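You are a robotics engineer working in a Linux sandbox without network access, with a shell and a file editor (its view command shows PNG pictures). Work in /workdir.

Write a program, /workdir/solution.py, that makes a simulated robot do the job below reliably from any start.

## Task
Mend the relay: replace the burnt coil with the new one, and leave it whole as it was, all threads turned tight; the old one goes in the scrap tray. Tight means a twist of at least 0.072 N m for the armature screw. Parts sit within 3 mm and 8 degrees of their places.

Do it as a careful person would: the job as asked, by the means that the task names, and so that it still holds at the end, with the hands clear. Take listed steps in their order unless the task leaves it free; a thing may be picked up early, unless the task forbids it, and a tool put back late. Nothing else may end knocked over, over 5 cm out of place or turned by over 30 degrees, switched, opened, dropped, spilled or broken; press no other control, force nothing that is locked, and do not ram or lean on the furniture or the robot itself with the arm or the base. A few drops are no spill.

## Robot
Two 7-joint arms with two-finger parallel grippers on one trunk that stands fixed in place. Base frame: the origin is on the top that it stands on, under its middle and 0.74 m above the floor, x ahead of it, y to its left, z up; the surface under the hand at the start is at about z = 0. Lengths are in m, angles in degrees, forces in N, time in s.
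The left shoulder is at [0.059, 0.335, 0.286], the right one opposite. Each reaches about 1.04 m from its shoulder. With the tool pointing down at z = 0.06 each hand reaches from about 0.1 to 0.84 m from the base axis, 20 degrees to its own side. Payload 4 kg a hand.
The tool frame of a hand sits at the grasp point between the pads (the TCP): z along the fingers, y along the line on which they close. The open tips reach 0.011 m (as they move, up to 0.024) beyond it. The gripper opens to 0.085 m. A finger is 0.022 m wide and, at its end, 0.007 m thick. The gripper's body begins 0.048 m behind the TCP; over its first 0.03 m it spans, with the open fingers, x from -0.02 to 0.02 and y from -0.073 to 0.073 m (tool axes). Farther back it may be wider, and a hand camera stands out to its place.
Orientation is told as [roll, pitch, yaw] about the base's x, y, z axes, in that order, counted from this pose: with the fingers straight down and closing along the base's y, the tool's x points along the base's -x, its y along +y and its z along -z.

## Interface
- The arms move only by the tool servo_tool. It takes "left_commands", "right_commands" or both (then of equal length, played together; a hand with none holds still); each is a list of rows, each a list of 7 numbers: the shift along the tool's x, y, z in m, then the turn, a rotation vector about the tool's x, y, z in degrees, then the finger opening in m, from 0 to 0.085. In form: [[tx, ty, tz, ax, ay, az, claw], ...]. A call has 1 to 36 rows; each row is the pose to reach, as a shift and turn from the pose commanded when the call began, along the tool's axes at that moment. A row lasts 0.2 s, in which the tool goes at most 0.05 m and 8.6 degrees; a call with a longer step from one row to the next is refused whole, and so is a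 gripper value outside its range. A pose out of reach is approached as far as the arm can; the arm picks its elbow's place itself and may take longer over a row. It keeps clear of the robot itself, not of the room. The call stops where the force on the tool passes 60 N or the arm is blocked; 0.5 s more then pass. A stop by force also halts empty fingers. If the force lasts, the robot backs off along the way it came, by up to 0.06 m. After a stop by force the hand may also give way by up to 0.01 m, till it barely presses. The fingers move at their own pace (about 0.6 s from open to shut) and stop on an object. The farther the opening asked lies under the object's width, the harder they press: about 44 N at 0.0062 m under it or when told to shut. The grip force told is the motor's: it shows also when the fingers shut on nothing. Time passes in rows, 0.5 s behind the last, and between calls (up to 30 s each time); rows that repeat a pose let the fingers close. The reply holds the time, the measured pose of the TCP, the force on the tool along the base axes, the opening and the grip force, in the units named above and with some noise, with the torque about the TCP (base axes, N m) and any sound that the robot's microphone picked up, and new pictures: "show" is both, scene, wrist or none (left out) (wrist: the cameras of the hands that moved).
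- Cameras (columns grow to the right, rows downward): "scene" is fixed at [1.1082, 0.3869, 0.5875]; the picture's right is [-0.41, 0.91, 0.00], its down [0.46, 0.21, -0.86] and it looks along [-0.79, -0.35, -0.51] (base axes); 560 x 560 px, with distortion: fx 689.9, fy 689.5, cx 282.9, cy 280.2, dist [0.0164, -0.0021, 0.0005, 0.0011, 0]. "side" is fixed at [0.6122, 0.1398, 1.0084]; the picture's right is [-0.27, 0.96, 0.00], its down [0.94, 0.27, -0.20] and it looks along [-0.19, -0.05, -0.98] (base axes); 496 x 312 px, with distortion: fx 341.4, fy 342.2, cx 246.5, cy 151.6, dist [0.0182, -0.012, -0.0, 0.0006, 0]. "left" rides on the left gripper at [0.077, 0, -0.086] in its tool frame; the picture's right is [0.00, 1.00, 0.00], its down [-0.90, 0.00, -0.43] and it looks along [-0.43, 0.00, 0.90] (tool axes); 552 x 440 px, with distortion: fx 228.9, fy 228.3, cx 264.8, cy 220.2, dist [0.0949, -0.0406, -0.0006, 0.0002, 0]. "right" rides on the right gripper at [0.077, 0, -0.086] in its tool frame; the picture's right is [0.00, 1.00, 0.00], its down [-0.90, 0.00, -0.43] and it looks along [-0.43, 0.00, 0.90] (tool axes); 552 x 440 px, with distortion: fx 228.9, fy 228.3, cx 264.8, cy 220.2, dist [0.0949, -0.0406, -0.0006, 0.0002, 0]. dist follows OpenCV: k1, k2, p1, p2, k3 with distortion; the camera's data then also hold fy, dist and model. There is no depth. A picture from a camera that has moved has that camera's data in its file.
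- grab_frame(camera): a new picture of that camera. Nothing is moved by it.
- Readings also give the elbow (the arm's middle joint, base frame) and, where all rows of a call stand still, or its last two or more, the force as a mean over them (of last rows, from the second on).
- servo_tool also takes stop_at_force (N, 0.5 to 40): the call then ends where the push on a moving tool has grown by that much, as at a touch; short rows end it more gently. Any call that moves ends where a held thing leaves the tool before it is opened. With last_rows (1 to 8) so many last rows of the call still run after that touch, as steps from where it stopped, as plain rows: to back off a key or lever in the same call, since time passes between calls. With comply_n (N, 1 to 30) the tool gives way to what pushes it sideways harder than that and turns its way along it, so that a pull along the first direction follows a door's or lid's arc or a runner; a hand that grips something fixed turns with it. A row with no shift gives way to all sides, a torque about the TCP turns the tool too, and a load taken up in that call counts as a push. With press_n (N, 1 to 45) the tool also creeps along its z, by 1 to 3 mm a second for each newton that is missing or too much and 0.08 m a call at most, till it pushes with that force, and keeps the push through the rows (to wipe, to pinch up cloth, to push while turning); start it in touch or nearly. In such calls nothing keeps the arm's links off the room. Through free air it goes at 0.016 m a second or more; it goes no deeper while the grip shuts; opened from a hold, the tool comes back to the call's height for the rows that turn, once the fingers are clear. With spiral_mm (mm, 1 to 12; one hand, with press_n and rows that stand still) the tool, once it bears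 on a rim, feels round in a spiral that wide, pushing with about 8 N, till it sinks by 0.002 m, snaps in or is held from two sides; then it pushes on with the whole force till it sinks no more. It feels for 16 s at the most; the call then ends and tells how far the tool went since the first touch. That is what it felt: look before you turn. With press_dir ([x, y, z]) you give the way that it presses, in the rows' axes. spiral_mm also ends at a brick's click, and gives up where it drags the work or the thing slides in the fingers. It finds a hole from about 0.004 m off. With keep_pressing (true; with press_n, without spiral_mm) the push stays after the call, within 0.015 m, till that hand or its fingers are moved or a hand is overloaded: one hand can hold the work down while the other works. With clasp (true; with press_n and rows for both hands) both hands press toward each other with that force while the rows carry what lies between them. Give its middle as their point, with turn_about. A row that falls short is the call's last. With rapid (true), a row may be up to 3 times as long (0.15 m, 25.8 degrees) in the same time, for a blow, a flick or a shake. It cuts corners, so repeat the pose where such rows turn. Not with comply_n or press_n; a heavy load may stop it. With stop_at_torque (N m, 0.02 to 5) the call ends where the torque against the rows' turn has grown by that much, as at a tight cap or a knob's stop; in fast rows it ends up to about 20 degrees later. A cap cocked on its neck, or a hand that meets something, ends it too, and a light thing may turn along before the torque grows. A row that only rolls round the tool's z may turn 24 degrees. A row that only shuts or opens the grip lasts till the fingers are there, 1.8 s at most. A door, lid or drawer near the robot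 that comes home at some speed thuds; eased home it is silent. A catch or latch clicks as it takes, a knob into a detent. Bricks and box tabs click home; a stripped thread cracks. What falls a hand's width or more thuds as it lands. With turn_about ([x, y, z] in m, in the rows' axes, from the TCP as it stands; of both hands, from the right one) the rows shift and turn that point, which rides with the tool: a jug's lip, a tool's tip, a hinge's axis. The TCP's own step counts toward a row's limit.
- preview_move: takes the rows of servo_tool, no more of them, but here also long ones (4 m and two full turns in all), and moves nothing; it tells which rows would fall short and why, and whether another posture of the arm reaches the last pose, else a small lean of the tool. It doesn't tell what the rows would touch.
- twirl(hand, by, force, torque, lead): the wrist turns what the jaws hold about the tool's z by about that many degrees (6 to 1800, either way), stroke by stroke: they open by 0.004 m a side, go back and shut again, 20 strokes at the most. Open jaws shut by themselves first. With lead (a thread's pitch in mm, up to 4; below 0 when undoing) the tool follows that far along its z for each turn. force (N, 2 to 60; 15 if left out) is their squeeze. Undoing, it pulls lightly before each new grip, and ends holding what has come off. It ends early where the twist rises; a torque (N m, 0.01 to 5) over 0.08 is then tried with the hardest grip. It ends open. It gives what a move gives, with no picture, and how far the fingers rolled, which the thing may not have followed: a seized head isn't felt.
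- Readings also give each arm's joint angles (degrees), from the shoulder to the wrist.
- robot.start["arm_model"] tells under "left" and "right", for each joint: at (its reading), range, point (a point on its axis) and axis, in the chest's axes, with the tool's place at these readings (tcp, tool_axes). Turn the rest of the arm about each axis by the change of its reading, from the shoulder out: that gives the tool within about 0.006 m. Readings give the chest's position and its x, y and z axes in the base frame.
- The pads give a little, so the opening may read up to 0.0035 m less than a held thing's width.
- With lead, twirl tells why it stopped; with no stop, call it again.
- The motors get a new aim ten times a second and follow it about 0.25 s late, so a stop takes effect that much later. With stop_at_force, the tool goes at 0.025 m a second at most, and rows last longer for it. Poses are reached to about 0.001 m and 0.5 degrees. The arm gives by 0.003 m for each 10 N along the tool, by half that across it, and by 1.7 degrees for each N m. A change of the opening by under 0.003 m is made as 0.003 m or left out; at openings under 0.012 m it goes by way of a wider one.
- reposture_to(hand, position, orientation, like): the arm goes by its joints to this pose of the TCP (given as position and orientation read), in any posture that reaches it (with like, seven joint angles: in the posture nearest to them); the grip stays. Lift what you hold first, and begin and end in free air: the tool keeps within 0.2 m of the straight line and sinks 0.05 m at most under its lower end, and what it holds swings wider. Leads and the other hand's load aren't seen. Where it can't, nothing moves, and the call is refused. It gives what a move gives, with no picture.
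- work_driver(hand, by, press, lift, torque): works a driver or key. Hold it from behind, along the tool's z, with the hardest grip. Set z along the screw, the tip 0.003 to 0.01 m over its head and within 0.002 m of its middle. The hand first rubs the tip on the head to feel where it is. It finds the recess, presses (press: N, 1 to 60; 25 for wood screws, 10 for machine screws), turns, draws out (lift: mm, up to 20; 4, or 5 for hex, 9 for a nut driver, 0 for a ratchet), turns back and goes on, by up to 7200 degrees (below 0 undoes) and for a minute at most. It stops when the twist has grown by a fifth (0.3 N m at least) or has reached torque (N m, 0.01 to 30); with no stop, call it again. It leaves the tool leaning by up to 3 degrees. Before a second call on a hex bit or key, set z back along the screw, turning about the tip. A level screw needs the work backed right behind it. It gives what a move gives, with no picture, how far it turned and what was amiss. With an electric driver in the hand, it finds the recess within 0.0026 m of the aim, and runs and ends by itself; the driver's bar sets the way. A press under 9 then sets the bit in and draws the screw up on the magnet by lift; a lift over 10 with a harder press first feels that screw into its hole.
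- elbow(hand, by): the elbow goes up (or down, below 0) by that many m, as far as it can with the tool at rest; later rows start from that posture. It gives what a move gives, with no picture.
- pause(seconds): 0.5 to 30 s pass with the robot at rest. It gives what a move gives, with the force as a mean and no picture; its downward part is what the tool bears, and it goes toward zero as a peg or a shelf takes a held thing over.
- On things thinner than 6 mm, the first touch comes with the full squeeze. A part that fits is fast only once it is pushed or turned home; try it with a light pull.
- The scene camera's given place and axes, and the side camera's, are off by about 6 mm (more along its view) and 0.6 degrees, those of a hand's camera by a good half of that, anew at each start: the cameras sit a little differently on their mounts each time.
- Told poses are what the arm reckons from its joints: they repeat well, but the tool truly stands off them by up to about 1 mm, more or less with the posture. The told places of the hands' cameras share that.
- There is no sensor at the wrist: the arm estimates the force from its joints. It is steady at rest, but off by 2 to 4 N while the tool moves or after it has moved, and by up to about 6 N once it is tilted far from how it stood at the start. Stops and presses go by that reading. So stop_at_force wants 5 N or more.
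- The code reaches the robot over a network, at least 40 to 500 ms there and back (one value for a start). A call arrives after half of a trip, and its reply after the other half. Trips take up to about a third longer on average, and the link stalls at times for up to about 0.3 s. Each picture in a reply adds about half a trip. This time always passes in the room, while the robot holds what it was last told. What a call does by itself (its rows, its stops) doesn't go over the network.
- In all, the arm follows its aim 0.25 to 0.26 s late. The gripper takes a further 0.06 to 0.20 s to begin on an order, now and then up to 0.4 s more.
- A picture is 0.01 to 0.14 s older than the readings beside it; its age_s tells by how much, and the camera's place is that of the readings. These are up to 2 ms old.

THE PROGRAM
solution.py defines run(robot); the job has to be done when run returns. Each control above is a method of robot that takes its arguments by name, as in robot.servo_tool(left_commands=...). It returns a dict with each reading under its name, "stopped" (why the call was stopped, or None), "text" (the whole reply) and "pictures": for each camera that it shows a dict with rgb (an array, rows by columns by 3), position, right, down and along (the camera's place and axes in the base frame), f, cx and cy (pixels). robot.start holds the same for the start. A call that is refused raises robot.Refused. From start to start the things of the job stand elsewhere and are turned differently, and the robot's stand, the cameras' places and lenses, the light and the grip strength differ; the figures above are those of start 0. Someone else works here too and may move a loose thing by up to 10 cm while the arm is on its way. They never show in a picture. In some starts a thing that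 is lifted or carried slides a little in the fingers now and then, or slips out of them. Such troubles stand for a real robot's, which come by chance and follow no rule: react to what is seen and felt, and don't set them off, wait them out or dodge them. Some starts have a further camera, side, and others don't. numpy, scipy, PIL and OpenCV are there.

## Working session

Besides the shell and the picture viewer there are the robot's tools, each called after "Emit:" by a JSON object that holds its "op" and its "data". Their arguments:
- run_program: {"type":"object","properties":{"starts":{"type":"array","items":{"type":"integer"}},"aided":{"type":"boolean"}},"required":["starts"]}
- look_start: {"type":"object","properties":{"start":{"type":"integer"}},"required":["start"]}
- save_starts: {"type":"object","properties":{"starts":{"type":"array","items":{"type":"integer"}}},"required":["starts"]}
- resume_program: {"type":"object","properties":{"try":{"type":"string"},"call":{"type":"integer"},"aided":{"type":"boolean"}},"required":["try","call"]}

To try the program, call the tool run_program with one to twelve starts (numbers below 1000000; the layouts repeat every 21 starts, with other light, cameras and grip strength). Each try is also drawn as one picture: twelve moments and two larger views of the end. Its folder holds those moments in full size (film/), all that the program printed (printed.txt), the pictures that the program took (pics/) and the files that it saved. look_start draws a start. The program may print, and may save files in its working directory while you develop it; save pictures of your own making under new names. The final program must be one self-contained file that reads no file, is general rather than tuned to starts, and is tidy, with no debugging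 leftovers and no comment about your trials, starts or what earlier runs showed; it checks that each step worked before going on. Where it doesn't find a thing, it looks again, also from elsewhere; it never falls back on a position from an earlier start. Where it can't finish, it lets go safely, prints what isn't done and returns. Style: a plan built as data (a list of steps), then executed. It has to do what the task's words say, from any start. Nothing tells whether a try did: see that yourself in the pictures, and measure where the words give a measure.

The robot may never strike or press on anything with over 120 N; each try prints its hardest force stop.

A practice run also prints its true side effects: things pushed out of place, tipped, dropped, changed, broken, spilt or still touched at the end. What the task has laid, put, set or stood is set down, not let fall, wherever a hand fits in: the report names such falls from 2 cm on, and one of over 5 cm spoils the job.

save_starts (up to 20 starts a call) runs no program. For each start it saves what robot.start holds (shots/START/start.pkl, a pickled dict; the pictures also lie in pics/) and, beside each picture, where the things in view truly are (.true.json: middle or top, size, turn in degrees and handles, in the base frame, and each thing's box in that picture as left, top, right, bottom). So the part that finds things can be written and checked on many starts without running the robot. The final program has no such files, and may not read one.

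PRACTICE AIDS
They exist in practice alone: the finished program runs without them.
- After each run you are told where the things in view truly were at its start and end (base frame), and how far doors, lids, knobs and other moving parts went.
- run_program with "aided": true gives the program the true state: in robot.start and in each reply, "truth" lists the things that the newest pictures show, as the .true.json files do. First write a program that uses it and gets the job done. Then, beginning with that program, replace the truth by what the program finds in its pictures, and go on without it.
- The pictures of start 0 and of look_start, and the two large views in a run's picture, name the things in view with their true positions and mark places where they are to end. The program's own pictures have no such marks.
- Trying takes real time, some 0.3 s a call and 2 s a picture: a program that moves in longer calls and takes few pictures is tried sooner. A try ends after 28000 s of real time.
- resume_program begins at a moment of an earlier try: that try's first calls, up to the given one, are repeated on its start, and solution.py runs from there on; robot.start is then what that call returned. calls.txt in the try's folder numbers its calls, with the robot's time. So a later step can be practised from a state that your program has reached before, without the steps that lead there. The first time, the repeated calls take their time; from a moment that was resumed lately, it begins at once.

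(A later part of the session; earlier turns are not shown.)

```bash
cd /workdir; cat dev/m_job.py
```

```text
# ---------------------------------------------------------------- the job

SCREW_X = -0.025
HEAD = vec(SCREW_X, 0, 0.086)
# The top of the undone screw's head in the armature's frame: standing on its post, and hanging free.
STANDING_HEAD, HANGING_HEAD = vec(-0.033, 0, 0.0115), vec(-0.033, 0, 0.0065)
PLATE_HOLE = vec(-0.033, 0, 0.003)
# How far the head rises at least till the screw is out of its thread.
THREAD = 0.0035
TIP = vec(0, 0, 0.168)
AIMS = 0.001 * np.array([(0, 0), (1, 0), (-1, 0), (0, 1), (0, -1), (0, 0), (2, 0), (-2, 0), (0, 2), (0, -2)])


class Job(Bench):
    """The steps of the repair. Each one can be begun again after a setback."""

    def __init__(self, robot):
        super().__init__(robot)
        self.driver_place = self.tab_trust = self.head_picture = self.tight_head = self.watch_error = None
        self.driver_out = self.screw_out = self.snapped = False
        self.head = HEAD[2]

    def survey(self):
        left = self.left
        self.make_room(left)
        self.overviews = []
        for station in STATIONS:
            left.go(station)
            self.overviews.append(left.look())
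        self.spot_out(self.relay, self.overviews)
        views = self.overviews + self.measure(left)[::4]
        for part in (self.cover, self.armature, self.burnt):
            part.pose, part.state = self.seat(part), 'fitted'
        for part in (self.tray, self.driver, self.coil):
            self.spot_out(part, views)

    def spot_out(self, part, views):
        part.lose()
        if not self.accept(part, *best_of(self.search(part, view, AHEAD, 0.6) for view in views)):
            self.find(part)

    def measure_relay(self):
        self.measure(self.left)
        self.measure(self.right)

    # ------------------------------------------------------------ the parts

    def lift(self, part):
        """Take a part in the left hand and draw it off what it stands on."""
        left = self.left
        self.find(part)
        screwed_on = part is self.armature and part.state == 'fitted'
        self.pick(left, part)
        if not screwed_on:
            left.slide(0.012, 0.002)
            return
        if self.head_picture is None:
            self.head_picture = section(left.view, apply(self.seat(part), STANDING_HEAD), 0.0045)
        gripped = left.pose
        stopped = left.slide(0.012, 0.001, stop_at_force=8)['stopped']
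        if not stopped:
            self.review_hold(left)
        if stopped or apply(inv(self.relay.pose) @ left.pose @ left.held, (-0.033, 0, 0))[2] < 0.08:
            left.advance(gripped)
            self.release(left, 'fitted', self.seat(part))
            raise Unscrew('the screw still holds the armature')

    def set_aside(self, name):
        part = self.parts[name]
        for _ in range(4):
            if part.state == 'parked' and (part is self.cover or not self.fallen(part)):
                return
            self.lift(part)
            self.set_down(self.left)
        raise Retry(f'the {name} does not stand')

    def ready_coil(self):
        """Stand the new coil on the table, and turn its frame so that its tabs are on the y sides."""
        left, coil = self.left, self.coil
        if coil.state == 'fitted' or coil.state == 'parked' and not self.fallen(coil) and self.tab_trust is not None:
            return
        self.tab_trust = None
        self.set_aside(coil.name)
        contrast, first = {}, 225 + wrap(heading(coil.pose) - 225, 90)
        for yaw in (first, first + 90):
            goals = [left.aimed(apply(coil.pose, (0, 0, 0.015)), 0.17, facing(0, -pitch, yaw + back))
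                     for pitch in (40, 25) for back in (0, 180)]
            goal = goals[self.best(left, goals, WIDE, None)]
            goal[2, 3] += max(self.relief(None, 0.01).sunk(apply(goal, hand_points(WIDE))) + 0.01, 0)
            left.go(goal)
            view = left.look()
            if self.follow(coil, view) > 0.01 or coil.state != 'parked':
                raise Retry('the new coil has been moved')
            side = 90 * round(heading(inv(coil.pose) @ goal) / 90)
            contrast[side % 180] = tab_contrast(view, coil.pose @ turn(z=side)) + 0.03
        left.back_off(0.04)
        self.tab_trust = min(abs(math.log(contrast[90] / contrast[0])), 2)
        if contrast[0] > contrast[90]:
            coil.pose = coil.pose @ turn(z=90)

    def in_tray(self, part):
        point = apply(inv(self.tray.pose), part.centre)
        return (abs(point) < (0.055, 0.04, 0.04)).all()

    def scrap_coil(self):
        left, burnt, tray = self.left, self.burnt, self.tray
        self.find(tray)
        self.find(burnt)
        if self.in_tray(burnt):
            return
        if burnt.state != 'fitted':
            self.set_aside(burnt.name)
        self.lift(burnt)

        def place():
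            square = flat(*tray.pose[:3, 3], wrap(heading(tray.pose), 180)) @ shift(0.015, 0, 0.004)
            return self.facing_left_arm(square)

        via = [down((self.relay.pose[0, 3] - 0.09, self.relay.pose[1, 3], 0.1), 180)]
        for _ in range(3):
            self.carry(left, *via, shift(z=0.04) @ place() @ inv(left.held))
            via = []
            if self.follow(tray, left.look()) < 0.008:
                break
        if abs(self.bring(left, place())) > 0.009:
            tray.lose()
            raise Retry('the burnt coil did not reach the floor of the tray')
        self.follow(burnt, self.release(left, 'parked', place()))
        if not self.in_tray(burnt):
            raise Retry('the burnt coil is not in the tray')

    def facing_left_arm(self, place):
        """The place of a held part that is the same both ways round, the way that has the camera on the far side."""
        return place if (place @ inv(self.left.held))[0, 0] > 0 else place @ turn(z=180)

    def too_high(self, place):
        return (self.left.pose @ self.left.held - place)[2, 3]

    def seen_too_high(self, place):
        """How far above its place the held part shows, whether or not it has slid in the fingers."""
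        part, view = self.left.part, self.left.look()
        starts = ranked(part, view, [shift(z=rise) @ place for rise in (0, 0.003, 0.006)], 0.003)
        _, pose = best_of(refine(part, view, start, (0.002, 0.002, 0.003, 0, 0, 0)) for _, start in starts)
        return (pose - place)[2, 3]

    def confirm_seated(self, part, place):
        self.follow(part, self.release(self.left, 'fitted', place))
        miss = inv(place) @ part.pose
        if part.state != 'fitted' or norm(miss[:2, 3]) > 0.0027 or abs(heading(miss)) > 6:
            part.state = 'loose'
            raise Retry(f'the {part.name} does not sit in its place')

    def fit_coil(self):
        left, coil = self.left, self.coil
        self.find(coil)
        if coil.state == 'fitted':
            return
        self.ready_coil()
        self.lift(coil)
        seat = self.facing_left_arm(self.seat(coil))
        if self.bring(left, seat) > 0.003:
            left.press(8, spiral_mm=4)
        left.press(12)
        if self.too_high(seat) > 0.0025 and self.seen_too_high(seat) > 0.004:
            self.tab_trust -= 1.5
            if self.tab_trust < 0:
                self.tab_trust, left.held = 1, left.held @ turn(z=90)
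            raise Retry('the new coil does not go into its socket')
        self.confirm_seated(coil, seat)

    def lay_screw(self):
        """Find the fallen screw from close by, and tip it over if it stands on its head."""
        left, screw = self.left, self.screw
        if screw.pose is None:
            screw.pose = self.relay.pose @ shift(y=0.1)
        for _ in range(5):
            self.find(screw)
            left.opening = WIDE
            left.go(left.aimed(screw.centre, 0.16, left.leaning(screw.centre)))
            if self.accept(screw, *self.search(screw, left.look(), screw.centre, 0.1)):
                if screw.pose[2, 2] > -0.9:
                    return
                self.lift(screw)
                tilted = turn(y=-50) @ down((0, 0, 0), 180) @ left.held
                place = self.spot(left, frame((0, 0, 0.005) - apply(tilted, (0, 0, screw.high[2]))) @ tilted, [])
                self.carry(left, place @ inv(left.held))
                left.move(place @ inv(left.held), rest=1)
                left.let_go()
                left.back_off(0.05)
            screw.lose()
        raise Retry('the screw does not lie on its side')

    def replace_screw(self):
        """Stand the fallen screw in the hole of the fitted armature, with the hand nearly level."""
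        left, screw = self.left, self.screw
        self.lay_screw()
        self.lift(screw)
        if abs(left.held[1, 2]) > 0.5:
            raise Retry('the screw has to be taken by its head')
        place = self.seat(self.armature) @ frame(STANDING_HEAD) @ shift(z=-screw.high[2])
        goals = [place @ turn(z=yaw) @ inv(left.held) for yaw in (-90, -70, -110)]
        goal = goals[self.best(left, goals, left.width, screw)]
        left.go(shift(z=0.025) @ goal)
        if left.lower(goal) > 0.002:
            left.press(6, spiral_mm=3, press_dir=(-left.pose[2, :3]).tolist())
        if self.too_high(place) > 0.0025:
            left.slide(0.015, 0.002)
            self.armature.lose()
            raise Retry('the screw does not go into the armature')
        left.room = left.width + 0.006
        left.let_go()
        screw.lose()
        self.screw_out = False
        left.slide(0.03, 0.002)

    def tip_armature(self):
        """Tip the armature low over the table: a toppled screw slides off, one that hangs in its hole stays."""
        left, screw = self.left, self.screw
        self.lift(self.armature)
        tilts = [shift(z=0.012) @ turn(y=-angle) @ shift(0.041) for angle in (0, 30, 60, 30, 0)]
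        place = self.spot(left, tilts[2], []) @ inv(tilts[2])
        goals = [place @ tilt @ inv(left.held) for tilt in tilts]
        self.carry(left, goals[0])
        left.move(*goals[:3], rest=5)
        left.move(*goals[3:])
        screw.pose, screw.state = place, 'loose'
        self.set_down(left)

    def head_off(self, hole):
        """How far sideways from the hole in its post the screw of the held armature shows, or None."""
        if self.head_picture is None or self.screw_out:
            return None
        view, near = self.left.look(), apply(self.armature.pose, HANGING_HEAD)
        near[2] = max(near[2], hole[2])
        score, head = head_from_above(view, near, self.head_picture)
        return (head - hole) * (1, 1, 0) if score > 0.5 and norm(head - near) < 0.0045 else None

    def lead_screw_in(self, goal, hole):
        """Bring the screw, which hangs loose in the held armature, into the hole in its post; tells whether it went."""
        left = self.left

        def aim_at(point):
            for _ in range(8):
                off = self.head_off(hole)
                if off is None:
                    off = (apply(self.armature.pose, HANGING_HEAD) - hole) * (1, 1, 0)
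                error = vec(*point, goal[2, 3] + 0.009 - left.pose[2, 3]) - off
                if norm(error[:2]) < 0.0003 and abs(error[2]) < 0.001:
                    break
                left.hop(0.8 * error)

        def sinks_to(height):
            left.slide(goal[2, 3] + height - left.pose[2, 3], 0.0005)
            off = self.head_off(hole)
            return off is None or norm(off) < 0.0015

        left.move(shift(z=0.02) @ goal, shift(z=0.009) @ goal, step=0.003, rest=1)
        for aim in AIMS[:5]:
            aim_at(0.8 * aim)
            if all(sinks_to(height) for height in (0.006, 0.0045)):
                left.settle(at_height(goal, left.pose[2, 3]))
                return True
            left.slide(goal[2, 3] + 0.009 - left.pose[2, 3], 0.001)
        return False

    def fit_armature(self):
        self.find(self.armature)
        if self.armature.state != 'fitted':
            self.lay_armature_on()
        if self.screw_out:
            self.replace_screw()

    def check_hole(self):
        self.screw_out = bool(hole_from_above(self.left.view, apply(self.armature.pose, PLATE_HOLE))[0] > 0.8)

    def lay_armature_on(self):
        left, armature = self.left, self.armature
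        self.set_aside(armature.name)
        self.pick(left, armature)
        self.check_hole()
        left.slide(0.012, 0.002)
        if left.held[0, 0] > 0:
            raise Retry('the armature has to be taken from its other end')
        seat = self.seat(armature)
        goal, hole = self.hover(left, seat), apply(seat, STANDING_HEAD)
        if self.screw_out:
            lies = left.lower(goal) < 0.003
        else:
            lies = self.lead_screw_in(goal, hole) and left.touch_down(goal[2, 3]) < 0.003
        off = self.head_off(hole)
        if not lies or off is not None and norm(off) > 0.002:
            left.slide(0.012, 0.001)
            raise Retry('the armature does not lie on its posts with the screw standing in its hole')
        self.confirm_seated(armature, seat)
        self.check_hole()

    def snap(self, forces):
        self.snapped = any('heard: snap' in self.left.press(force)['text'] for force in forces)

    def fit_cover(self):
        left, cover = self.left, self.cover
        if self.snapped:
            return
        self.lift(cover)
        if left.held[2, 2] > -0.95:
            raise Retry('the cover has to be stood up first')
        seat = self.facing_left_arm(self.seat(cover))
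        if self.bring(left, seat) > 0.004:
            left.press(8, spiral_mm=5)
        if self.too_high(seat) > 0.008:
            raise Retry('the cover does not go over the relay')
        self.snap((15, 23, 30))
        if not self.snapped and self.too_high(seat) > 0.004:
            raise Retry('the cover does not go onto the base')
        self.release(left, 'fitted', seat)
        if not self.snapped:
            self.push_cover_home()

    def push_cover_home(self):
        """Press on the cover's top with the shut fingers."""
        left = self.left
        touch = self.seat(self.cover) @ down((0, 0, self.cover.high[2] + SHUT_TIPS), 180)
        left.opening = 0
        left.move(shift(z=0.03) @ touch, rest=4)
        left.advance(shift(z=-0.003) @ touch)
        self.snap((20, 35, 45))
        high = (left.pose - touch)[2, 3]
        left.slide(0.04, 0.01)
        if not self.snapped and high > 0.001:
            raise Retry('the cover does not snap on')

    # ------------------------------------------------------------ the driver

    @property
    def wielding(self):
        """Whether the left hand holds the driver from behind."""
        return self.left.part is self.driver and self.left.held[2, 2] > 0.75

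    @property
    def meeting(self):
        """The right hand's pose while the hands pass the driver."""
        return frame((0.35, self.relay.pose[1, 3] + 0.15, 0.15), rot(0, 0, 8) @ rot(45, 0, 0) @ facing(0, 0, 90))

    def hand_over(self, giver, taker, goal, held):
        taker.move(goal @ shift(z=-0.06), rest=1)
        arrived = taker.advance(goal)
        if arrived:
            taker.settle(goal)
        giver.check_hold()
        if not (arrived and taker.close(HANDLE_WIDTH)):
            raise Retry(f'the {taker.side} hand did not get hold of the driver')
        taker.take(self.driver, held)
        giver.let_go()

    def fetch_driver(self):
        """The right hand picks the driver up across its handle and passes it to the left one."""
        left, right, driver = self.left, self.right, self.driver
        self.find(driver)
        goals, opening, _ = self.grips(right, driver)
        propped = norm(lean_of(driver.pose @ inv(driver.rests[0]))) > 6 or driver.centre[2] > self.top + 0.022
        if self.driver_out and (propped or self.best(right, goals, opening, driver, APPROACH) > 0):
            self.return_driver()
        lying = driver.pose @ inv(driver.rests[0])
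        driver.pose, driver.state = flat(*lying[:2, 3], self.top, heading(lying)) @ driver.rests[0], 'parked'
        self.pick(right, driver)
        if self.driver_place is None:
            self.driver_place = right.pose @ right.held
        self.driver_out = True
        right.slide(0.01, 0.002)
        right.rise(0.15)
        right.travel(self.meeting)
        right.settle(self.meeting)
        self.review_hold(right)
        take = right.pose @ right.held @ inv(driver_in_hand(TIP))
        left.opening = 0.05
        left.travel(take @ shift(z=-0.1))
        self.hand_over(right, left, take, driver_in_hand(TIP))
        right.back_off(0.12)

    def over_screw(self, height, roll=150, aim=(0, 0)):
        """The left hand's pose that has the driver's tip at this height above the table."""
        return self.relay.pose @ down((SCREW_X + aim[0], aim[1], height), roll) @ frame(-self.left.held[:3, 3])

    @property
    def lookout(self):
        """The right hand's pose from which its camera sees the screw and the driver's tip from the side."""
        return self.relay.pose @ flat(SCREW_X, 0, 0.15, 202) @ shift(0.07) @ turn(y=30) @ down((0, 0, 0), 180)

    @property
    def watching(self):
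        return self.wielding and norm((self.right.pose - self.lookout)[:3, 3]) < 0.02

    def watch_screw(self):
        right = self.right
        if not self.watching:
            right.opening = WIDE
            right.rise(0.15)
            right.travel(self.lookout @ shift(z=-0.11))
            right.move(self.lookout)

    def peek(self):
        """The right camera's view from there, set right by where it first showed the screw's head."""
        view, near = self.right.look(), apply(self.relay.pose, HEAD)
        if self.watch_error is None:
            score, head = head_from_side(view, near)
            if score < 0.7:
                raise Retry('the head of the screw does not show')
            self.watch_error = (head - near) * (1, 1, 0)
            self.head = self.tight_head = head[2] - self.top
        view.tool = frame(-self.watch_error) @ view.tool
        return view

    def screw_stands(self, view):
        """Whether the screw's head shows upright over its hole; if so its height is noted.

        An empty hole looks like a head that is right down, so the head must not have sunk all at once.
        """
        near = apply(self.relay.pose, HEAD)
        score, head = head_from_side(view, near)
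        height = head[2] - self.top
        stands = score > 0.7 and norm((head - near)[:2]) < 0.002 and height > self.head - 0.003
        if stands:
            self.head = height
        return stands

    def gauge_tip(self, sense):
        """Hold the driver over the screw and measure with the right camera where its tip is in the left hand."""
        left = self.left
        self.watch_screw()
        if norm((left.pose - self.over_screw(0.13))[:2, 3]) > 0.05:
            left.move(shift(z=0.05) @ left.pose)
            left.travel(self.over_screw(0.135, 112))
        left.rise(self.over_screw(0.125)[2, 3])
        for height, rolls in ((0.125, (112,)), (0.112, (150 - 85 * sense, 150, 150 + 85 * sense))):
            sightings = []
            for roll in rolls:
                left.move(self.over_screw(height, roll), rest=2)
                sightings.append((self.peek(), left.pose))
            score, tip = locate_tip(sightings, left.held[:3, 3])
            if score > 0.24:
                left.held = driver_in_hand(tip)
        if score < 0.24 or norm(tip[:2]) > 0.01:
            self.return_driver()
            raise Retry('the driver does not sit straight in the fingers')

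    def return_driver(self):
        """Lay the driver back where it was taken from, out of whichever hand, or from where it has fallen."""
        left, right, driver = self.left, self.right, self.driver
        if not self.driver_out:
            return
        if self.wielding:
            lying = inv(DRIVER_GRIP) @ driver.rests[0]
            offer = self.meeting @ lying @ inv(driver_in_hand(TIP))
            left.rise(self.over_screw(0.13)[2, 3])
            left.travel(shift(z=0.05) @ offer)
            slid = TIP - left.held[:3, 3]
            closer = min(slid[2], 0.008)
            left.move(offer @ shift(0.28 * slid[0], 0.28 * slid[1], closer), rest=1)
            right.opening = WIDE
            right.back_off(0.11)
            right.travel(self.meeting @ shift(z=-0.12))
            self.hand_over(left, right, self.meeting, shift(x=closer - slid[2]) @ lying)
            left.move(left.pose @ shift(z=-0.1), step=0.03)
        elif right.part is None:
            self.find(driver)
            driver.state = 'loose'
            if self.bother(right, driver, self.grips)[0]:
                self.lift(driver)
                self.set_down(left)
            self.pick(right, driver)
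        self.make_room(right)
        if right.pose[2, 3] > 0.1:
            right.travel(at_height(self.driver_place @ inv(right.held), 0.15))
        self.bring(right, self.driver_place)
        self.follow(driver, self.release(right, 'parked', self.driver_place))
        if norm(driver.centre - apply(self.driver_place, driver.middle)) > 0.025:
            raise Retry('the driver does not lie in its place')
        self.driver_out = False

    def stroke(self, sense, force):
        """Press the tip into the screw and turn it half way round; tells whether it has come up tight."""
        left, tip = self.left, self.left.held[:3, 3]
        wrist, hover = left.read('joint angles')[6], left.pose[2, 3]

        def twist(degrees, rows, torque):
            steps = [STILL] * 6 + [turn(z=sense * degrees * (i + 1) / rows) for i in range(rows)]
            stop = {'stop_at_torque': torque} if sense > 0 else {}
            return 'torque' in (left.send(steps, press_n=force, turn_about=tip.tolist(), **stop)['stopped'] or '')

        nearly_down = sense > 0 and self.head < self.tight_head + 0.0008
        tight = twist(90 if nearly_down else 179.9, 22, 0.3) and twist(24, 12, 0.25)
        left.slide(hover - left.pose[2, 3], 0.003)
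        back = np.clip(left.arm.sense * (wrist - left.read('joint angles')[6]), -179.9, 179.9)
        left.send([turn(z=back * min(i + 1, 9) / 9) for i in range(10)])
        return tight

    def strokes(self, sense):
        """Work the screw under the right camera's eye, for as long as it stands in its hole.

        Gives, stroke by stroke, the rises of its head and whether it is tight.
        """
        left, rises, stalls, misses, doubts, tight, known = self.left, [], 0, 0, 0, False, None
        for _ in range(90):
            if known is None:
                self.gauge_tip(sense)
            goal = self.over_screw(self.head + 0.007, 150 + 90 * sense, AIMS[stalls % len(AIMS)])
            left.move(goal, step=0.01, rest=1)
            left.settle(goal, left.held[:3, 3])
            view = self.peek()
            off = tip_off(view, left.pose, left.held[:3, 3])
            expected, slack = (0, vec(0.0018, 0.003) + 0.001 * doubts) if known is None else (known, (0.0009, 0.003))
            if (abs(off - expected) > slack).any():
                doubts, known = doubts + (known is None), None
                continue
            if known is None:
                doubts, known = 0, off
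            if not self.screw_stands(view):
                known, misses = None, misses + 1
                if misses > 2:
                    return
                continue
            rises.append(self.head - self.tight_head)
            yield rises, tight
            if len(rises) > 5 and sense * (rises[-6] - rises[-1]) < 0.0005:
                rises, stalls = rises[-1:], stalls + 1
                if sense > 0 and rises[-1] > 0.8 * THREAD and stalls > 2:
                    raise Unscrew('the screw does not find its thread')
            tight = self.stroke(sense, min(6 + 2 * stalls, 12))
        raise Retry('the screw does not follow the driver')

    def undo_screw(self):
        if not self.wielding:
            self.find(self.armature)
            if self.armature.state != 'fitted':
                return
            self.fetch_driver()
        for rises, _ in self.strokes(-1):
            if len(rises) > 3 and rises[-1] > THREAD and rises[-1] - rises[-4] < 0.0004:
                self.head_picture = None
                return

    def tighten_screw(self):
        if not self.wielding:
            self.find(self.armature)
            if self.armature.state != 'fitted' or self.screw_out:
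                self.return_driver()
                self.fit_armature()
            self.fetch_driver()
        was_tight = False
        for rises, tight in self.strokes(1):
            if tight and was_tight:
                if rises[-1] > 0.0012:
                    raise Unscrew('the screw binds before it is down')
                return
            was_tight = tight
        self.return_driver()
        self.tip_armature()
        raise Retry('the screw does not stand in its hole')

    # ------------------------------------------------------------ setbacks and the end

    def recover(self):
        """Draw the empty hands back, and put down what the hands hold but for a driver that is at work."""
        for hand in (self.right, self.left):
            if hand.part is None and hand.pose[2, 3] < 0.22 and not self.watching:
                if hand.opening == 0:
                    hand.let_go()
                hand.back_off(0.12)
        if self.driver.state == 'lost' and self.armature.state == 'fitted' and self.head > 0.087:
            self.armature.lose()
        if self.right.part:
            self.return_driver()
        if self.left.part and not self.wielding:
            self.set_down(self.left)

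    def clear_hands(self):
        self.make_room(self.left)
        self.make_room(self.right)

    def give_up(self):
        """Put down whatever the hands hold and raise them."""
        def lay_down(hand):
            if hand.part:
                hand.advance(at_height(hand.pose, self.top + 0.025))
                hand.let_go()
            hand.rise(SAFE_HEIGHT)

        for action in (self.recover, self.return_driver, lambda: lay_down(self.left), lambda: lay_down(self.right)):
            try:
                action()
            except Exception as trouble:
                print(f'letting go: {trouble}')


PLAN = [
    ('look the table over', Job.survey),
    ('take the cover off', Job.set_aside, 'cover'),
    ('measure the open relay', Job.measure_relay),
    ('undo the armature screw', Job.undo_screw),
    ('put the screwdriver back', Job.return_driver),
    ('stand the new coil ready', Job.ready_coil),
    ('take the armature off', Job.set_aside, 'armature'),
    ('put the burnt coil in the scrap tray', Job.scrap_coil),
    ('fit the new coil', Job.fit_coil),
    ('put the armature on', Job.fit_armature),
    ('tighten the armature screw', Job.tighten_screw),
    ('put the screwdriver back again', Job.return_driver),
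    ('snap the cover on', Job.fit_cover),
    ('take the hands clear', Job.clear_hands),
]
MOST_SETBACKS = 20


def run(robot):
    job, setbacks = Job(robot), [0] * len(PLAN)
    index, troubled = 0, False
    while index < len(PLAN):
        text, action, *arguments = PLAN[index]
        try:
            if troubled:
                job.recover()
            action(job, *arguments)
            index, troubled = index + 1, False
        except Exception as trouble:
            print(f'{text}: {trouble}')
            setbacks[index] += 1
            if isinstance(trouble, Stuck) or setbacks[index] > MOST_SETBACKS:
                job.give_up()
                print('Not done:', '; '.join(step[0] for step in PLAN[index:]))
                return
            if isinstance(trouble, Unscrew):
                index = [step[1] for step in PLAN].index(Job.undo_screw)
            troubled = True
    print('The relay is mended.')
```

```bash
cd /workdir; cat dev/m_find.py dev/m_parts.py; cat dev/lab2.py
```

```text
# ---------------------------------------------------------------- finding things

def best_of(fits):
    return max(fits, key=lambda fit: fit[0], default=(0, None))


def about(part, pose, change, axes=np.eye(3)):
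    """The pose after a change that is given in these axes, about the part's middle."""
    pivot = frame(apply(pose, part.middle), axes)
    return pivot @ change @ inv(pivot) @ pose


def lean_of(pose):
    """The rotation vector that brings the pose's most upright axis to plumb."""
    axis = pose[:3, abs(pose[2, :3]).argmax()]
    return np.degrees(np.cross(axis * np.sign(axis[2]), (0, 0, 1)))


def pixel_size(view, point):
    return max(apply(inv(view.pose), point)[2], 0.05) / view.focal[0]


def ranked(part, view, poses, span, others=(), axes=np.eye(3)[:2]):
    """Each pose, shifted by up to span to where it looks most like the part, with that likeness; best first."""
    found = []
    for pose in poses:
        shifts = grid(span, 2.5 * pixel_size(view, apply(pose, part.middle)), axes)
        scores = view.likeness(part, pose, shifts, others)
        found.append((scores.max(), frame(shifts[scores.argmax()]) @ pose))
    return sorted(found, key=lambda item: -item[0])


def refine(part, view, pose, freedom, others=(), axes=np.eye(3)):
    """The pose fitted to the edges, free by so much along and about the axes, and its likeness."""
    def place(x):
        return about(part, pose, nudge(x), axes)

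    sighting = view, part.solids, place, [(part.unseen, pose), *others]
    pose = place(fit_edges([sighting], freedom, faint=max(part.faint, 0.3)))
    return view.likeness(part, pose, others=others)[0], pose


def turn_step(part, view, point):
    return min(15.0, math.degrees(5 * pixel_size(view, point) / norm(part.high - part.low) * 2))


def guesses(part, rest, view, top, near, radius):
    """Poses in this rest, turned every way, that put the part's mark on a patch of its colour.

    The clear cover is tried all over the bare table, and the armature's blank underside on all that is grey.
    """
    blank = isinstance(part.solids[-1], Underside) and rest[2, 2] < -0.9
    mark = apply(rest, part.middle if part.clear or blank else part.mark)
    if part.clear or blank:
        tint, step, around = ('steel', 0.018, 0) if blank else ('green', 0.06, 0.03)
        points = vec(*near[:2], top + mark[2] * (1 + blank)) + grid(min(radius, 0.36), step)
        points = points[view.sees(points)]
        points = points[view.tints[tint][view.cells(points, grid(around, 0.03))].mean(0) > 0.4]
        points[:, 2] = top + mark[2]
    else:
        found = [(view.on_level([pixel], top + mark[2])[0], area) for pixel, area in view.blobs(part.colour)]
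        points = [p for p, area in found if 0.3 < math.sqrt(area) * pixel_size(view, p) / part.patch < 1.7]
    period = part.period if abs(rest[2, 2]) > 0.99 or part.clear else 360
    return [flat(*point, yaw) @ frame(-mark) @ rest for point in points if norm(point[:2] - near[:2]) < radius
            for yaw in np.arange(0, period, turn_step(part, view, point))]


def calibrate(hand, relay, views):
    """Find how the hand's camera sits on its mount from views of the relay; gives the relay's pose too."""
    pose, rows = relay.pose.copy(), []
    seen = np.concatenate([ranked(relay, view, [pose], 0.024)[0][1][:2, 3] for view in views])
    for R in (view.pose[:3, :3] for view in views):
        rows.append(np.c_[np.eye(2), np.outer(R[:2, 2], R[2, :2] / R[2, 2]) - R[:2, :2]])
    pose[0, 3], pose[1, 3], right, lower = np.linalg.lstsq(np.vstack(rows), seen, rcond=None)[0]
    hand.mount = hand.mount @ shift(right, lower)

    def through(view, x):
        return view.pose @ inv(nudge(x[6:])) @ inv(view.pose)

    for reaches, pads in (((7, 6, 5, 4, 3), []), ((4, 3, 2, 2), []), ((3, 3, 2, 1.5, 1.5), views[::2])):
        sightings = [(v, relay.solids, lambda x, v=v: through(v, x) @ pose @ nudge(x), [(relay.unseen, pose)])
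                     for v in views]
        sightings += [(v, PADS, lambda x, v=v: through(v, x) @ v.tool, None) for v in pads]
        x = fit_edges(sightings, [0.005, 0.005, 0.0015, 0, 0, 2] + [0.004] * 3 + [0.5] * 3, reaches)
        pose, hand.mount = pose @ nudge(x), hand.mount @ nudge(x[6:])
    return min(view.likeness(relay, pose)[0] for view in views), pose


def in_fingers(part, view, held):
    """The part's pose in the tool's frame, changed only if it has clearly slid or pivoted between the pads."""
    axes = view.tool[:3, :3]
    step = turn_step(part, view, view.tool[:3, 3])
    poses = [view.tool @ turn(y=a) @ held for a in np.arange(-round(35 / step), round(35 / step) + 1) * step]
    starts = [view.tool @ held] + [pose for _, pose in ranked(part, view, poses, 0.014, axes=axes.T[::2])[:3]]
    fits = [refine(part, view, pose, (0.003, 0.0005, 0.003, 0.5, 4, 0.5), axes=axes) for pose in starts]
    score, pose = best_of(fits)
    if score > max(view.likeness(part, starts[0])[0] + 0.13, part.sure):
        return inv(view.tool) @ pose
    return held


def pinched(part, held, round_side):
    """The part's pose in the tool's frame once the pads have centred and squared it."""
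    normal = held[1, :3] * ((1, 1, 0) if round_side else abs(held[1, :3]) == abs(held[1, :3]).max())
    R = rot(*np.degrees(np.cross(held[:3, :3] @ normal / norm(normal), (0, 1, 0)))) @ held[:3, :3]
    return frame(apply(held, part.middle) * (1, 0, 1) - R @ part.middle, R)


def driver_in_hand(tip):
    """The pose in the tool's frame of a driver that is held from behind and has its tip here."""
    return frame(tip, rot(*np.degrees([-tip[1], tip[0], 0]) / tip[2]) @ rot(0, 0, -90))


def tip_off(view, tool, tip):
    """How far from this point in the tool's frame a driver's tip shows: sideways, and up.

    It is told by the step from the dark end to the bright shaft, which shows before any background.
    """
    near = apply(tool, tip * (1 - 0.0145 / norm(tip)))
    u, v = np.meshgrid(*[np.linspace(-8, 8, 161)] * 2)
    dark = cv2.GaussianBlur(np.float32((abs(u) < 1.8) & (v < 0)), None, 7)
    mask = (abs(u) < np.where((v < 0) & (v > -5), 3.2, 1.5)) & (v < 6)
    axes = upright_axes(view, near)
    score, step = best_match(view, near, 0.005, -dark, mask, axes)
    return axes @ (step - near) if score > 0.6 else vec(0.005, 0.005)


def locate_tip(sightings, tip):
    """How surely and where a driver's tip shows, from pairs of a view and the pose of the hand that holds it."""
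    shaft = Part('shaft', BLADE[:2] + [Round(2.8, (-55, -15.4), rims=(False, True))])
    shifts, found = grid(0.02, 0.001, np.eye(3)), []
    shifts = shifts[(abs(shifts) < (0.0055, 0.0025, 1)).all(1)]
    for start in tip * (1, 0, 1) + grid(0.04, 0.01, np.eye(3)[:1]):
        scores = np.mean([view.likeness(shaft, tool @ driver_in_hand(start), shifts @ tool[:3, :3].T)
                          for view, tool in sightings], 0)
        scores -= 0.06 * np.tanh(np.linalg.norm(start + shifts - tip, axis=1) / 0.006)
        found.append((scores.max(), start + shifts[scores.argmax()]))
    score, tip = best_of(found)
    rows, offs = [np.diag([0.1, 0.1, 0.1, 0.4])], [np.zeros(4)]
    for view, tool in sightings:
        ray = apply(tool, tip) - view.pose[:3, 3]
        axes = upright_axes(view, apply(tool, tip))
        axes[1, :2] = -ray[:2] * ray[2] / (ray[:2] @ ray[:2])
        rows.append(np.c_[0.91 * axes @ tool[:3, :3], (1, 0)])
        offs.append(tip_off(view, tool, tip))
    return score, tip + np.linalg.lstsq(np.vstack(rows), np.concatenate(offs), rcond=None)[0][:3]


def tab_contrast(view, side):
    """How clearly a row of three tabs shows under the edge of a coil's foot that faces along the side's x."""
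    across, height = np.meshgrid(np.linspace(-0.0095, 0.0095, 39), np.linspace(0.001, 0.005, 9))
    points = np.stack([np.full_like(across, 0.015), across, height], -1)
    profile = sample(view.soft, view.project(apply(side, points))).mean(0)
    u = across[0] / 0.0124
    terms = np.c_[np.cos(2 * np.pi * u), np.ones_like(u), u, u * u]
    return norm(np.linalg.lstsq(terms, profile, rcond=None)[0][0])


def section(view, point, span, axes=np.eye(3)[:2]):
    """The picture as it falls on a plane through a point (a level one, unless axes are given), in steps of 0.1 mm."""
    offsets = grid(span, 0.0001, axes)
    side = round(math.sqrt(len(offsets)))
    return sample(view.soft.mean(2), view.project(point + offsets).reshape(side, side, 2))[..., 0]


def best_match(view, near, span, model, mask, axes=np.eye(3)[:2]):
    """How well a model of a section shows within span of a point, and where."""
    picture = section(view, near, span + 0.0001 * (len(model) // 2), axes)
    scores = cv2.matchTemplate(picture, np.float32(model), cv2.TM_CCOEFF_NORMED, mask=np.float32(mask))
    scores = np.nan_to_num(scores, nan=0, posinf=0)
    return scores.max(), near + grid(span, 0.0001, axes)[scores.argmax()]


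def head_from_above(view, near, model):
    """How well the screw's head, of which a section is given, shows on the level of a point near it, and where."""
    disc = np.linalg.norm(grid(0.0045, 0.0001), axis=1).reshape(model.shape) < 0.0045
    return best_match(view, near, 0.006, model, disc)


def hole_from_above(view, near):
    """How well an empty hole shows in a bright plate on the level of a point near it, and where."""
    radius = np.linalg.norm(grid(0.0055, 0.0001), axis=1).reshape(111, 111)
    return best_match(view, near, 0.002, ramp(radius, 0.0017, 0.003), radius < 0.0055)


def upright_axes(view, point):
    """The axes of the upright plane through a point that faces the camera."""
    across = np.cross((0, 0, 1), point - view.pose[:3, 3])
    return np.array([across / norm(across), (0, 0, 1)])


def head_from_side(view, near):
    """How well the dark flank of an upright screw's head shows near a point, and where the head's top is."""
    way = view.pose[:3, 3] - near
    slope = way[2] / norm(way[:2])
    u, v = np.meshgrid(*[np.linspace(-8, 8, 161)] * 2)
    drop = -v - slope * np.sqrt(np.maximum(3.8 ** 2 - u * u, 0))
    flank = np.float32((abs(u) < 3.8) & (drop > 0.7) & (drop < 4))
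    blurred = cv2.GaussianBlur(flank, None, 8)
    mask = (blurred > 0.01) & (np.hypot(u, v / slope) > 2.8) & ((abs(u) > 2.6) | (drop < 3.5))
    return best_match(view, near, 0.005, -blurred, mask, upright_axes(view, near))


# ---------------------------------------------------------------- the parts (mm)

NO_RIMS = (False, False)
PADS = [box for s in (-1, 1) for box in (Box((9.8, 9.8), sorted((s * 44.65, s * 50)), (-28.4, 8.5)),
                                         Box((-9.6, -9.6), (s * 42, s * 42), (-28.4, 8.5)),
                                         Box((-9.6, 9.8), (s * 42, s * 42), (8.5, 8.5)))]
BASE = [Box((-80, 80), (-55.1, 55.1), (6.8, 6.8), 'pale'), Box((-47, 47), (-31.2, 31.2), (6.8, 25.7), 'dark'),
        Box((-40.3, 40.3), (-24.5, 24.5), (25.7, 30.7))]
TOP = [Box((-33.9, 37), (-11.1, 11.1), (80, 80)), Box((-4.6, 20.4), (-11, 11), (80, 90), 'red')]
INSIDE = [Round(17, (32, 74), at=(6, 0)), Box((-35, -15), (-13, 13), (30, 77)), Box((30, 37), (-10, 10), (30, 76))]
BLADE = [Round((3, 1.2), (-6, 0), 'dark', rims=(False, True)), Round(3, (-15.4, -6), 'dark', rims=NO_RIMS),
         Round(2.8, (-101, -15.4), rims=(False, True))]
HANDLE = [Round((13.3, 11), (-106, -101.5), 'red', rims=(False, True)),
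          Round((12.7, 13.3), (-127, -106), 'red', rims=(True, False)),
          Round((16.5, 12.7), (-160, -127), 'dark', rims=NO_RIMS),
          Round(16.5, (-187.7, -160), 'dark', rims=(True, False)),
          Round((13, 16.5), (-202, -187.7), 'red', rims=(True, False))]
ARMATURE = [Box((-41, 29), (-11.1, 11.1), (2.9, 2.9), 'pale'), Box((-12.6, 12), (-11.2, 11.2), (2.9, 12.6), 'red'),
            Box((12, 28.9), (4.75, 9.25), (3, 3)), Box((12, 28.9), (-9.25, -4.75), (3, 3)),
            Underside((-41, 29), (-11.1, 11.1), (0, 0), 'steel'), Underside((-34, -32), (-1, 1), (0, 0), 'dark')]
SCREW = [Round(2, (0, 9), rims=(True, False)), Round(3.9, (9, 11.8)), Round((3.9, 2.6), (11.8, 13), rims=NO_RIMS)]
STRIP = [Box((-41, 29), (-11, 11), (0, 2))]
COVER = [Box((-43.7, 43.7), (-27.5, 27.5), (0, 70.5), 'clear')]
TABS = [Box((-14, 14), (-14, 14), (0, 7))]
TRAY = [box for s in (-1, 1) for box in (Box((-65.5, 65.5), sorted((s * 46, s * 50.8)), (0, 29.2), 'red'),
                                         Box(sorted((s * 60.7, s * 65.5)), (-50.8, 50.8), (0, 29.2), 'red'))]

SEATS = {'cover': shift(z=0.025), 'armature': shift(0.008, 0, 0.077),
         'burnt coil': shift(0.006, 0, 0.032), 'new coil': shift(0.006, 0, 0.032)}


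def coil_shape(colour):
    return [Box((-17.8, 17.8), (-17.8, 17.8), (7.8, 12.3), 'dark'), Round(16.2, (14, 40.2), colour),
            Round(17.8, (40.2, 41.8), 'dark'), Round(4.6, (7.78, 41.82))]


def make_parts():
    def coil(name, colour):
        return Part(name, coil_shape(colour), TABS, (colour, (0, 0, 26), 26), 90, twin=shift(z=0.054) @ turn(x=180),
                    rests=(STILL, shift(z=0.0178) @ turn(y=90), shift(z=0.0418) @ turn(y=180)))

    parts = [Part('relay', BASE + TOP, INSIDE, ('red', (8, 0, 88), 28)),
             Part('cover', COVER, period=180, faint=0.15, sure=0.5,
                  rests=(STILL, shift(z=0.0437) @ turn(y=90), shift(z=0.0275) @ turn(x=90))),
             Part('armature', ARMATURE, STRIP, ('red', (0, 0, 9), 24), sure=0.55, twin=flat(-0.012, 0, 0, 180),
                  rests=(STILL, shift(z=0.0112) @ turn(x=90), shift(z=0.0112) @ turn(x=-90),
                         shift(z=0.0126) @ turn(x=180))),
             Part('screw', SCREW, (), ('steel', (0, 0, 8), 8), sure=0.65,
                  rests=(shift(z=0.0015) @ turn(y=74), shift(z=0.013) @ turn(y=180))),
             coil('burnt coil', 'brown'),
             coil('new coil', 'yellow'),
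             Part('driver', BLADE + HANDLE, (), ('red', (0, 0, -114), 26),
                  rests=(shift(z=0.0115) @ turn(y=93.3) @ shift(z=0.102),)),
             Part('tray', TRAY, (), ('red', (0, 0, 15), 115), 180)]
    return {part.name: part for part in parts}
import os; os.environ['MODS']='geom hand shape view parts find bench job'
from lab import *
TN={'screw':'armature screw','cover':COV,'armature':ARM,'burnt coil':OLD,'new coil':NEW,'driver':DRV,'tray':'scrap tray'}
class Off(Job):
    def __init__(s):
        s.parts=make_parts(); s.relay,s.cover,s.armature,s.screw,s.burnt,s.coil,s.driver,s.tray=s.parts.values(); s.overviews=[]
def load(run,n):
    """view number n of a run, with a bench in the state of that moment"""
    f=glob.glob(f"/workdir/runs/{run.replace('/','_start')}/S_{n:03d}_*.pkl")[0]; d=raw(f); h=FH(d['side']); L=d['last']
    h.mount=d['mount']; h.pose=frame(L[h.side+'_position']-d['offset'],facing(*L[h.side+'_orientation'])); h.width=L[h.side+'_gripper_width']
    v=View(d['pic'],h); v.truth=d['truth']; v.name=d['name']; v.extra=d; v.last=L; b=Off()
    for k,(st,P) in d['state'].items(): b.parts[k].state,b.parts[k].pose=st,P
    return v,b
def err(part,pose,v):
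    t=v.truth.get(TN.get(part.name))
    if t is None or pose is None: return ''
    lying=pose@inv(part.rests[0])
    return f"err {((apply(pose,part.middle)-t['centre'])*1e3).round(1)} yaw {wrap(heading(lying)-t['yaw'],min(part.period,180)):.1f} tilt {math.degrees(math.acos(np.clip(lying[2,2],-1,1))):.0f}/{t['tilt']}"
```

```bash
cd /workdir; cat py; cat dev/d_log.py | head -120; cat dev/d_resume.py
```

```text
#!/bin/bash
PYTHONPATH=/workdir/dev:$PYTHONPATH exec python "$@"


# ---- development only: logging against the truth
import pickle, traceback
np.set_printoptions(precision=2,suppress=True,linewidth=220)
class D: calls=0; t=0; truth={}; fresh=set(); n=0; tag=''; f=open('log.txt','w'); job=None; rest={}; last=''; leaning=False
TN={'screw':'armature screw','cover':'relay cover','armature':'relay armature','burnt coil':'burnt coil','new coil':'coil','driver':'cross screwdriver','tray':'scrap tray'}
def log(*a): print(f'[{D.calls} t{D.t:.0f}]',*a,file=D.f,flush=True)
def note(rep):
    t=rep.get('truth') or []
    if isinstance(t,dict): t=t['things']
    for x in t:
        if 'centre' not in x: continue
        n=x['name']; D.truth[n]=x; c=vec(*x['centre'])
        h=next((h for h in((D.job.left,D.job.right) if D.job else()) if h.part and TN[h.part.name]==n),None)
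        if h:
            o=apply(inv(h.pose),c); old=D.rest.get((n,h.side)); D.rest.pop(n,None)
            if old is None or np.abs(o-old).max()>.0026:
                log('INHAND' if old is None else 'SLIDE',n,h.side,o*1e3,'belief',apply(h.held,h.part.middle)*1e3,'yaw',x['yaw'],'tilt',x['tilt'],'z',c[2]); D.rest[n,h.side]=o
        else:
            D.rest.pop((n,'left'),None); D.rest.pop((n,'right'),None); old=D.rest.get(n)
            if n=='armature screw':
                if abs(x['tilt']-D.leaning)>12: log('SCREW',x['centre'],'tilt',x['tilt']); D.leaning=x['tilt']
            elif old is None or np.abs(c-old).max()>.004:
                log('AT' if old is None else 'MOVED',n,x['centre'],'yaw',x['yaw'],'tilt',x['tilt'])
                D.rest[n]=c
def err(part,pose):
    t=D.truth.get(TN.get(part.name))
    if t is None or pose is None: return ''
    lying=pose@inv(part.rests[0])
    return f"err {(apply(pose,part.middle)-t['centre'])*1e3} yaw {wrap(heading(lying)-t['yaw'],min(part.period,180)):.1f} tilt {math.degrees(math.acos(np.clip(lying[2,2],-1,1))):.0f}/{t['tilt']}"
def patch(cls,name):
    def deco(f):
        old=getattr(cls,name); setattr(cls,name,lambda s,*a,**k:f(old,s,*a,**k))
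    return deco
D.states=open('states.pkl','wb')
def snapshot(j):
    return dict(parts={k:(p.state,p.pose) for k,p in j.parts.items()},job={k:v for k,v in vars(j).items() if isinstance(v,(int,float,np.ndarray,type(None),np.floating))},
        hands={h.side:dict({k:v for k,v in vars(h).items() if k not in('link','arm','view')},part=h.part and h.part.name) for h in(j.left,j.right)},index=D.index)
D.index=0
@patch(Link,'call')
def _(old,s,name,**k):
    if D.job: pickle.dump((D.calls,snapshot(D.job)),D.states); D.states.flush()
    try: rep=old(s,name,**k)
    except s.robot.Refused as e:
        log('REFUSED',name,str(e)[:200]); raise
    D.calls+=1; D.t=rep['time_s']; note(rep)
    odd=[l for l in rep['text'].split('\n') if l.strip() and not l.startswith(('left_','right_','chest','time_s','stopped in','picture','truth')) and not any(w in l for w in('joints allow','hardest press','stops so far'))]
    if odd and name!='reposture_to' or any('heard' in l for l in odd): log('TEXT',[l[:160] for l in odd])
    if 'stop_at_torque' in k and rep['stopped']: log('STOPPED torque',rep['stopped'][:20],rep['left_wrist_torque'],rep['left_joint angles'][6])
    elif rep['stopped'] and not('stop_at_force' in k and 'as much as was asked' in rep['stopped']): log('STOPPED',rep['stopped'][:170])
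    return rep
@patch(View,'__init__')
def _(old,s,pic,hand):
    old(s,pic,hand); D.n+=1; pic=dict(pic); pic['rgb']=cv2.imencode('.png',pic['rgb'])[1]
    name=[f.name for f in traceback.extract_stack() if f.name not in('_','<lambda>','look','__init__','<genexpr>')][-1]; s.name=D.last=f'{D.n:03d}_{name}'
    state={p.name:(p.state,p.pose) for p in D.job.parts.values()}
    pickle.dump(dict(pic=pic,side=hand.side,last={k:v for k,v in hand.link.readings.items() if k not in('pictures','text','truth')},truth=dict(D.truth),mount=hand.mount,offset=hand.offset,state=state,held=hand.held,part=hand.part and hand.part.name),open(f'S_{s.name}.pkl','wb'))
@patch(Job,'__init__')
def _(old,s,robot): old(s,robot); D.job=s; note(robot.start); pickle.dump({k:robot.start[k] for k in('arm_model','chest position')},open('model.pkl','wb'))
@patch(Bench,'match')
def _(old,s,part,view,pose):
    r=old(s,part,view,pose); log(' match',part.name,part.state,view.name,f'{r[0]:.2f} d',(apply(r[1],part.middle)-apply(pose,part.middle))*1e3,err(part,r[1])); return r
@patch(Bench,'search')
def _(old,s,part,view,*a):
    r=old(s,part,view,*a); log(' search',part.name,view.name,f'{r[0]:.2f}',None if r[1] is None else apply(r[1],part.middle)*1e3,err(part,r[1])); return r
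@patch(Bench,'measure')
def _(old,s,h):
    r=old(s,h); log(' measure',h.side,s.relay.pose[:3,3]*1e3,f'{heading(s.relay.pose):.2f}','offset',h.offset*1e3); return r
@patch(Bench,'spot')
def _(old,s,h,o,t):
    r=old(s,h,o,t); log(' spot',h.part.name,r[:3,3]*1e3,round(heading(r))); return r
@patch(Bench,'review_hold')
def _(old,s,h):
    b=h.held; old(s,h)
    if h.part is s.driver: log(' hold',D.last,f'{h.view.likeness(h.part,h.pose@h.held)[0]:.2f}',err(h.part,h.pose@h.held))
    if h.held is not b: log(' REVIEW',h.part.name,D.last,(apply(h.held,h.part.middle)-apply(b,h.part.middle))*1e3,rotvec(h.held@inv(b)),err(h.part,h.pose@h.held))
@patch(Hand,'touch_down')
def _(old,s,g):
    r=old(s,g); log(' lower',s.part and s.part.name,f'{r*1e3:.1f}',s.pose[:2,3]*1e3,'q',np.round(s.read('joint angles')),s.part and err(s.part,s.pose@s.held)); return r
def _head(view,near,model,old=head_from_above):
    r=old(view,near,model); t=D.truth.get('armature screw'); hole=apply(D.job.seat(D.job.armature),STANDING_HEAD)
    log(' head',view.name,f'{r[0]:.2f} off',(r[1]-near)[:2]*1e3,'to hole',(r[1]-hole)*1e3,*(('true',(t['centre']-hole)[:2]*1e3,t['foot_top_z'],t['tilt']) if t else())); return r
head_from_above=_head
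def _hole(view,near,old=hole_from_above):
    r=old(view,near); log(' hole',view.name,f'{r[0]:.2f}',(r[1]-near)[:2]*1e3); return r
hole_from_above=_hole
def _side(view,near,old=head_from_side):
    r=old(view,near); t=D.truth.get('armature screw')
    log(' side',view.name,f'{r[0]:.2f} h {(r[1][2]-D.job.top)*1e3:.1f} u {(r[1]-near)@upright_axes(view,near)[0]*1e3:.1f}',*(('true',t['foot_top_z'][1],t['tilt']) if t else())); return r
head_from_side=_side
@patch(Job,'seen_too_high')
def _(old,s,p):
    r=old(s,p); log(' seen high',D.last,r*1e3,s.too_high(p)*1e3,err(s.left.part,p)); return r
@patch(Hand,'press')
def _(old,s,f,**k):
    r=old(s,f,**k); log(' press',f,k,s.pose[:3,3]*1e3,s.read('wrist_force')); return r
@patch(Hand,'close')
def _(old,s,w):
    r=old(s,w); log(' close',s.side,r,s.width,s.read('wrist_force'),s.read('orientation'),'q',np.round(s.read('joint angles'))); return r
@patch(Job,'stroke')
def _(old,s,sense,force):
    S='armature screw'; a=D.truth.get(S,{}).get('yaw',0); r=old(s,sense,force); t=D.truth.get(S)
    log(' stroke',sense,force,f'head {s.head*1e3:.1f}',r,*(('d',(-sense*(t['yaw']-a))%360,'top',t['foot_top_z'][1]) if t else())); return r
def _tip(sightings,tip,old=locate_tip):
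    r=old(sightings,tip); t=D.truth.get(TN['driver'])
    log(' tip' if len(sightings)>1 else ' peek',sightings[-1][0].name[:3],f'{r[0]:.2f}',(r[1]-TIP)*1e3,'true',t and round((apply(inv(sightings[-1][1]),t['centre'])[2]+.1023-.168)*1e3,1)); return r
locate_tip=_tip
def _off(view,tool,tip,old=tip_off):
    r=old(view,tool,tip); t=D.truth.get(TN['driver'])
    if tool[2,3]-tip[2]<.104: log(' off',view.name[:3],r*1e3,'true',t and round((tip[2]-apply(inv(tool),t['centre'])[2]-.1023)*1e3,1))
    return r
tip_off=_off
def _tabs(view,side,old=tab_contrast):
    r=old(view,side); t=D.truth.get('coil'); log(' tabs',view.name,f'{r:.3f}','true side',t and abs(round(wrap(heading(side)-t['yaw'],180)))); return r
tab_contrast=_tabs
def _cal(*a,old=calibrate):
    r=old(*a); log(' calibrate',f'{r[0]:.2f}'); return r
calibrate=_cal
def _step(text,f):
import base64,zlib
def restore(robot):
    model,st,ov=pickle.loads(zlib.decompress(base64.b64decode(BLOB)))
    pic=dict(position=[0,0,0],right=[1,0,0],down=[0,1,0],along=[0,0,1])
    class R:
        start=dict(robot.start,**model,pictures=dict(left=pic,right=pic)); Refused=robot.Refused
        def __getattr__(s,k): return getattr(robot,k)
    j=REAL_JOB(R()); vars(j).update(st['job'])
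    for k,(a,b) in st['parts'].items(): j.parts[k].state,j.parts[k].pose=a,b
    for k,h in st['hands'].items(): vars(getattr(j,k)).update(h,part=h['part'] and j.parts[h['part']])
    now=j.link.readings
    for p,last in ov:
        j.link.readings=last; j.overviews.append(View(dict(p,rgb=cv2.imdecode(p['rgb'],1)),j.left))
    j.link.readings=now
    return j
REAL_JOB,real_run=Job,run
def carry_on(job,index):
    """the rest of the plan with this job"""
    global Job,PLAN
    class J(REAL_JOB):
        def __new__(c,robot): return job
    Job=J; PLAN=PLAN[index:]; real_run(job.link.robot)
def run(robot):
    job=restore(robot); go(job); print('calls',D.calls,'time',D.t)
```

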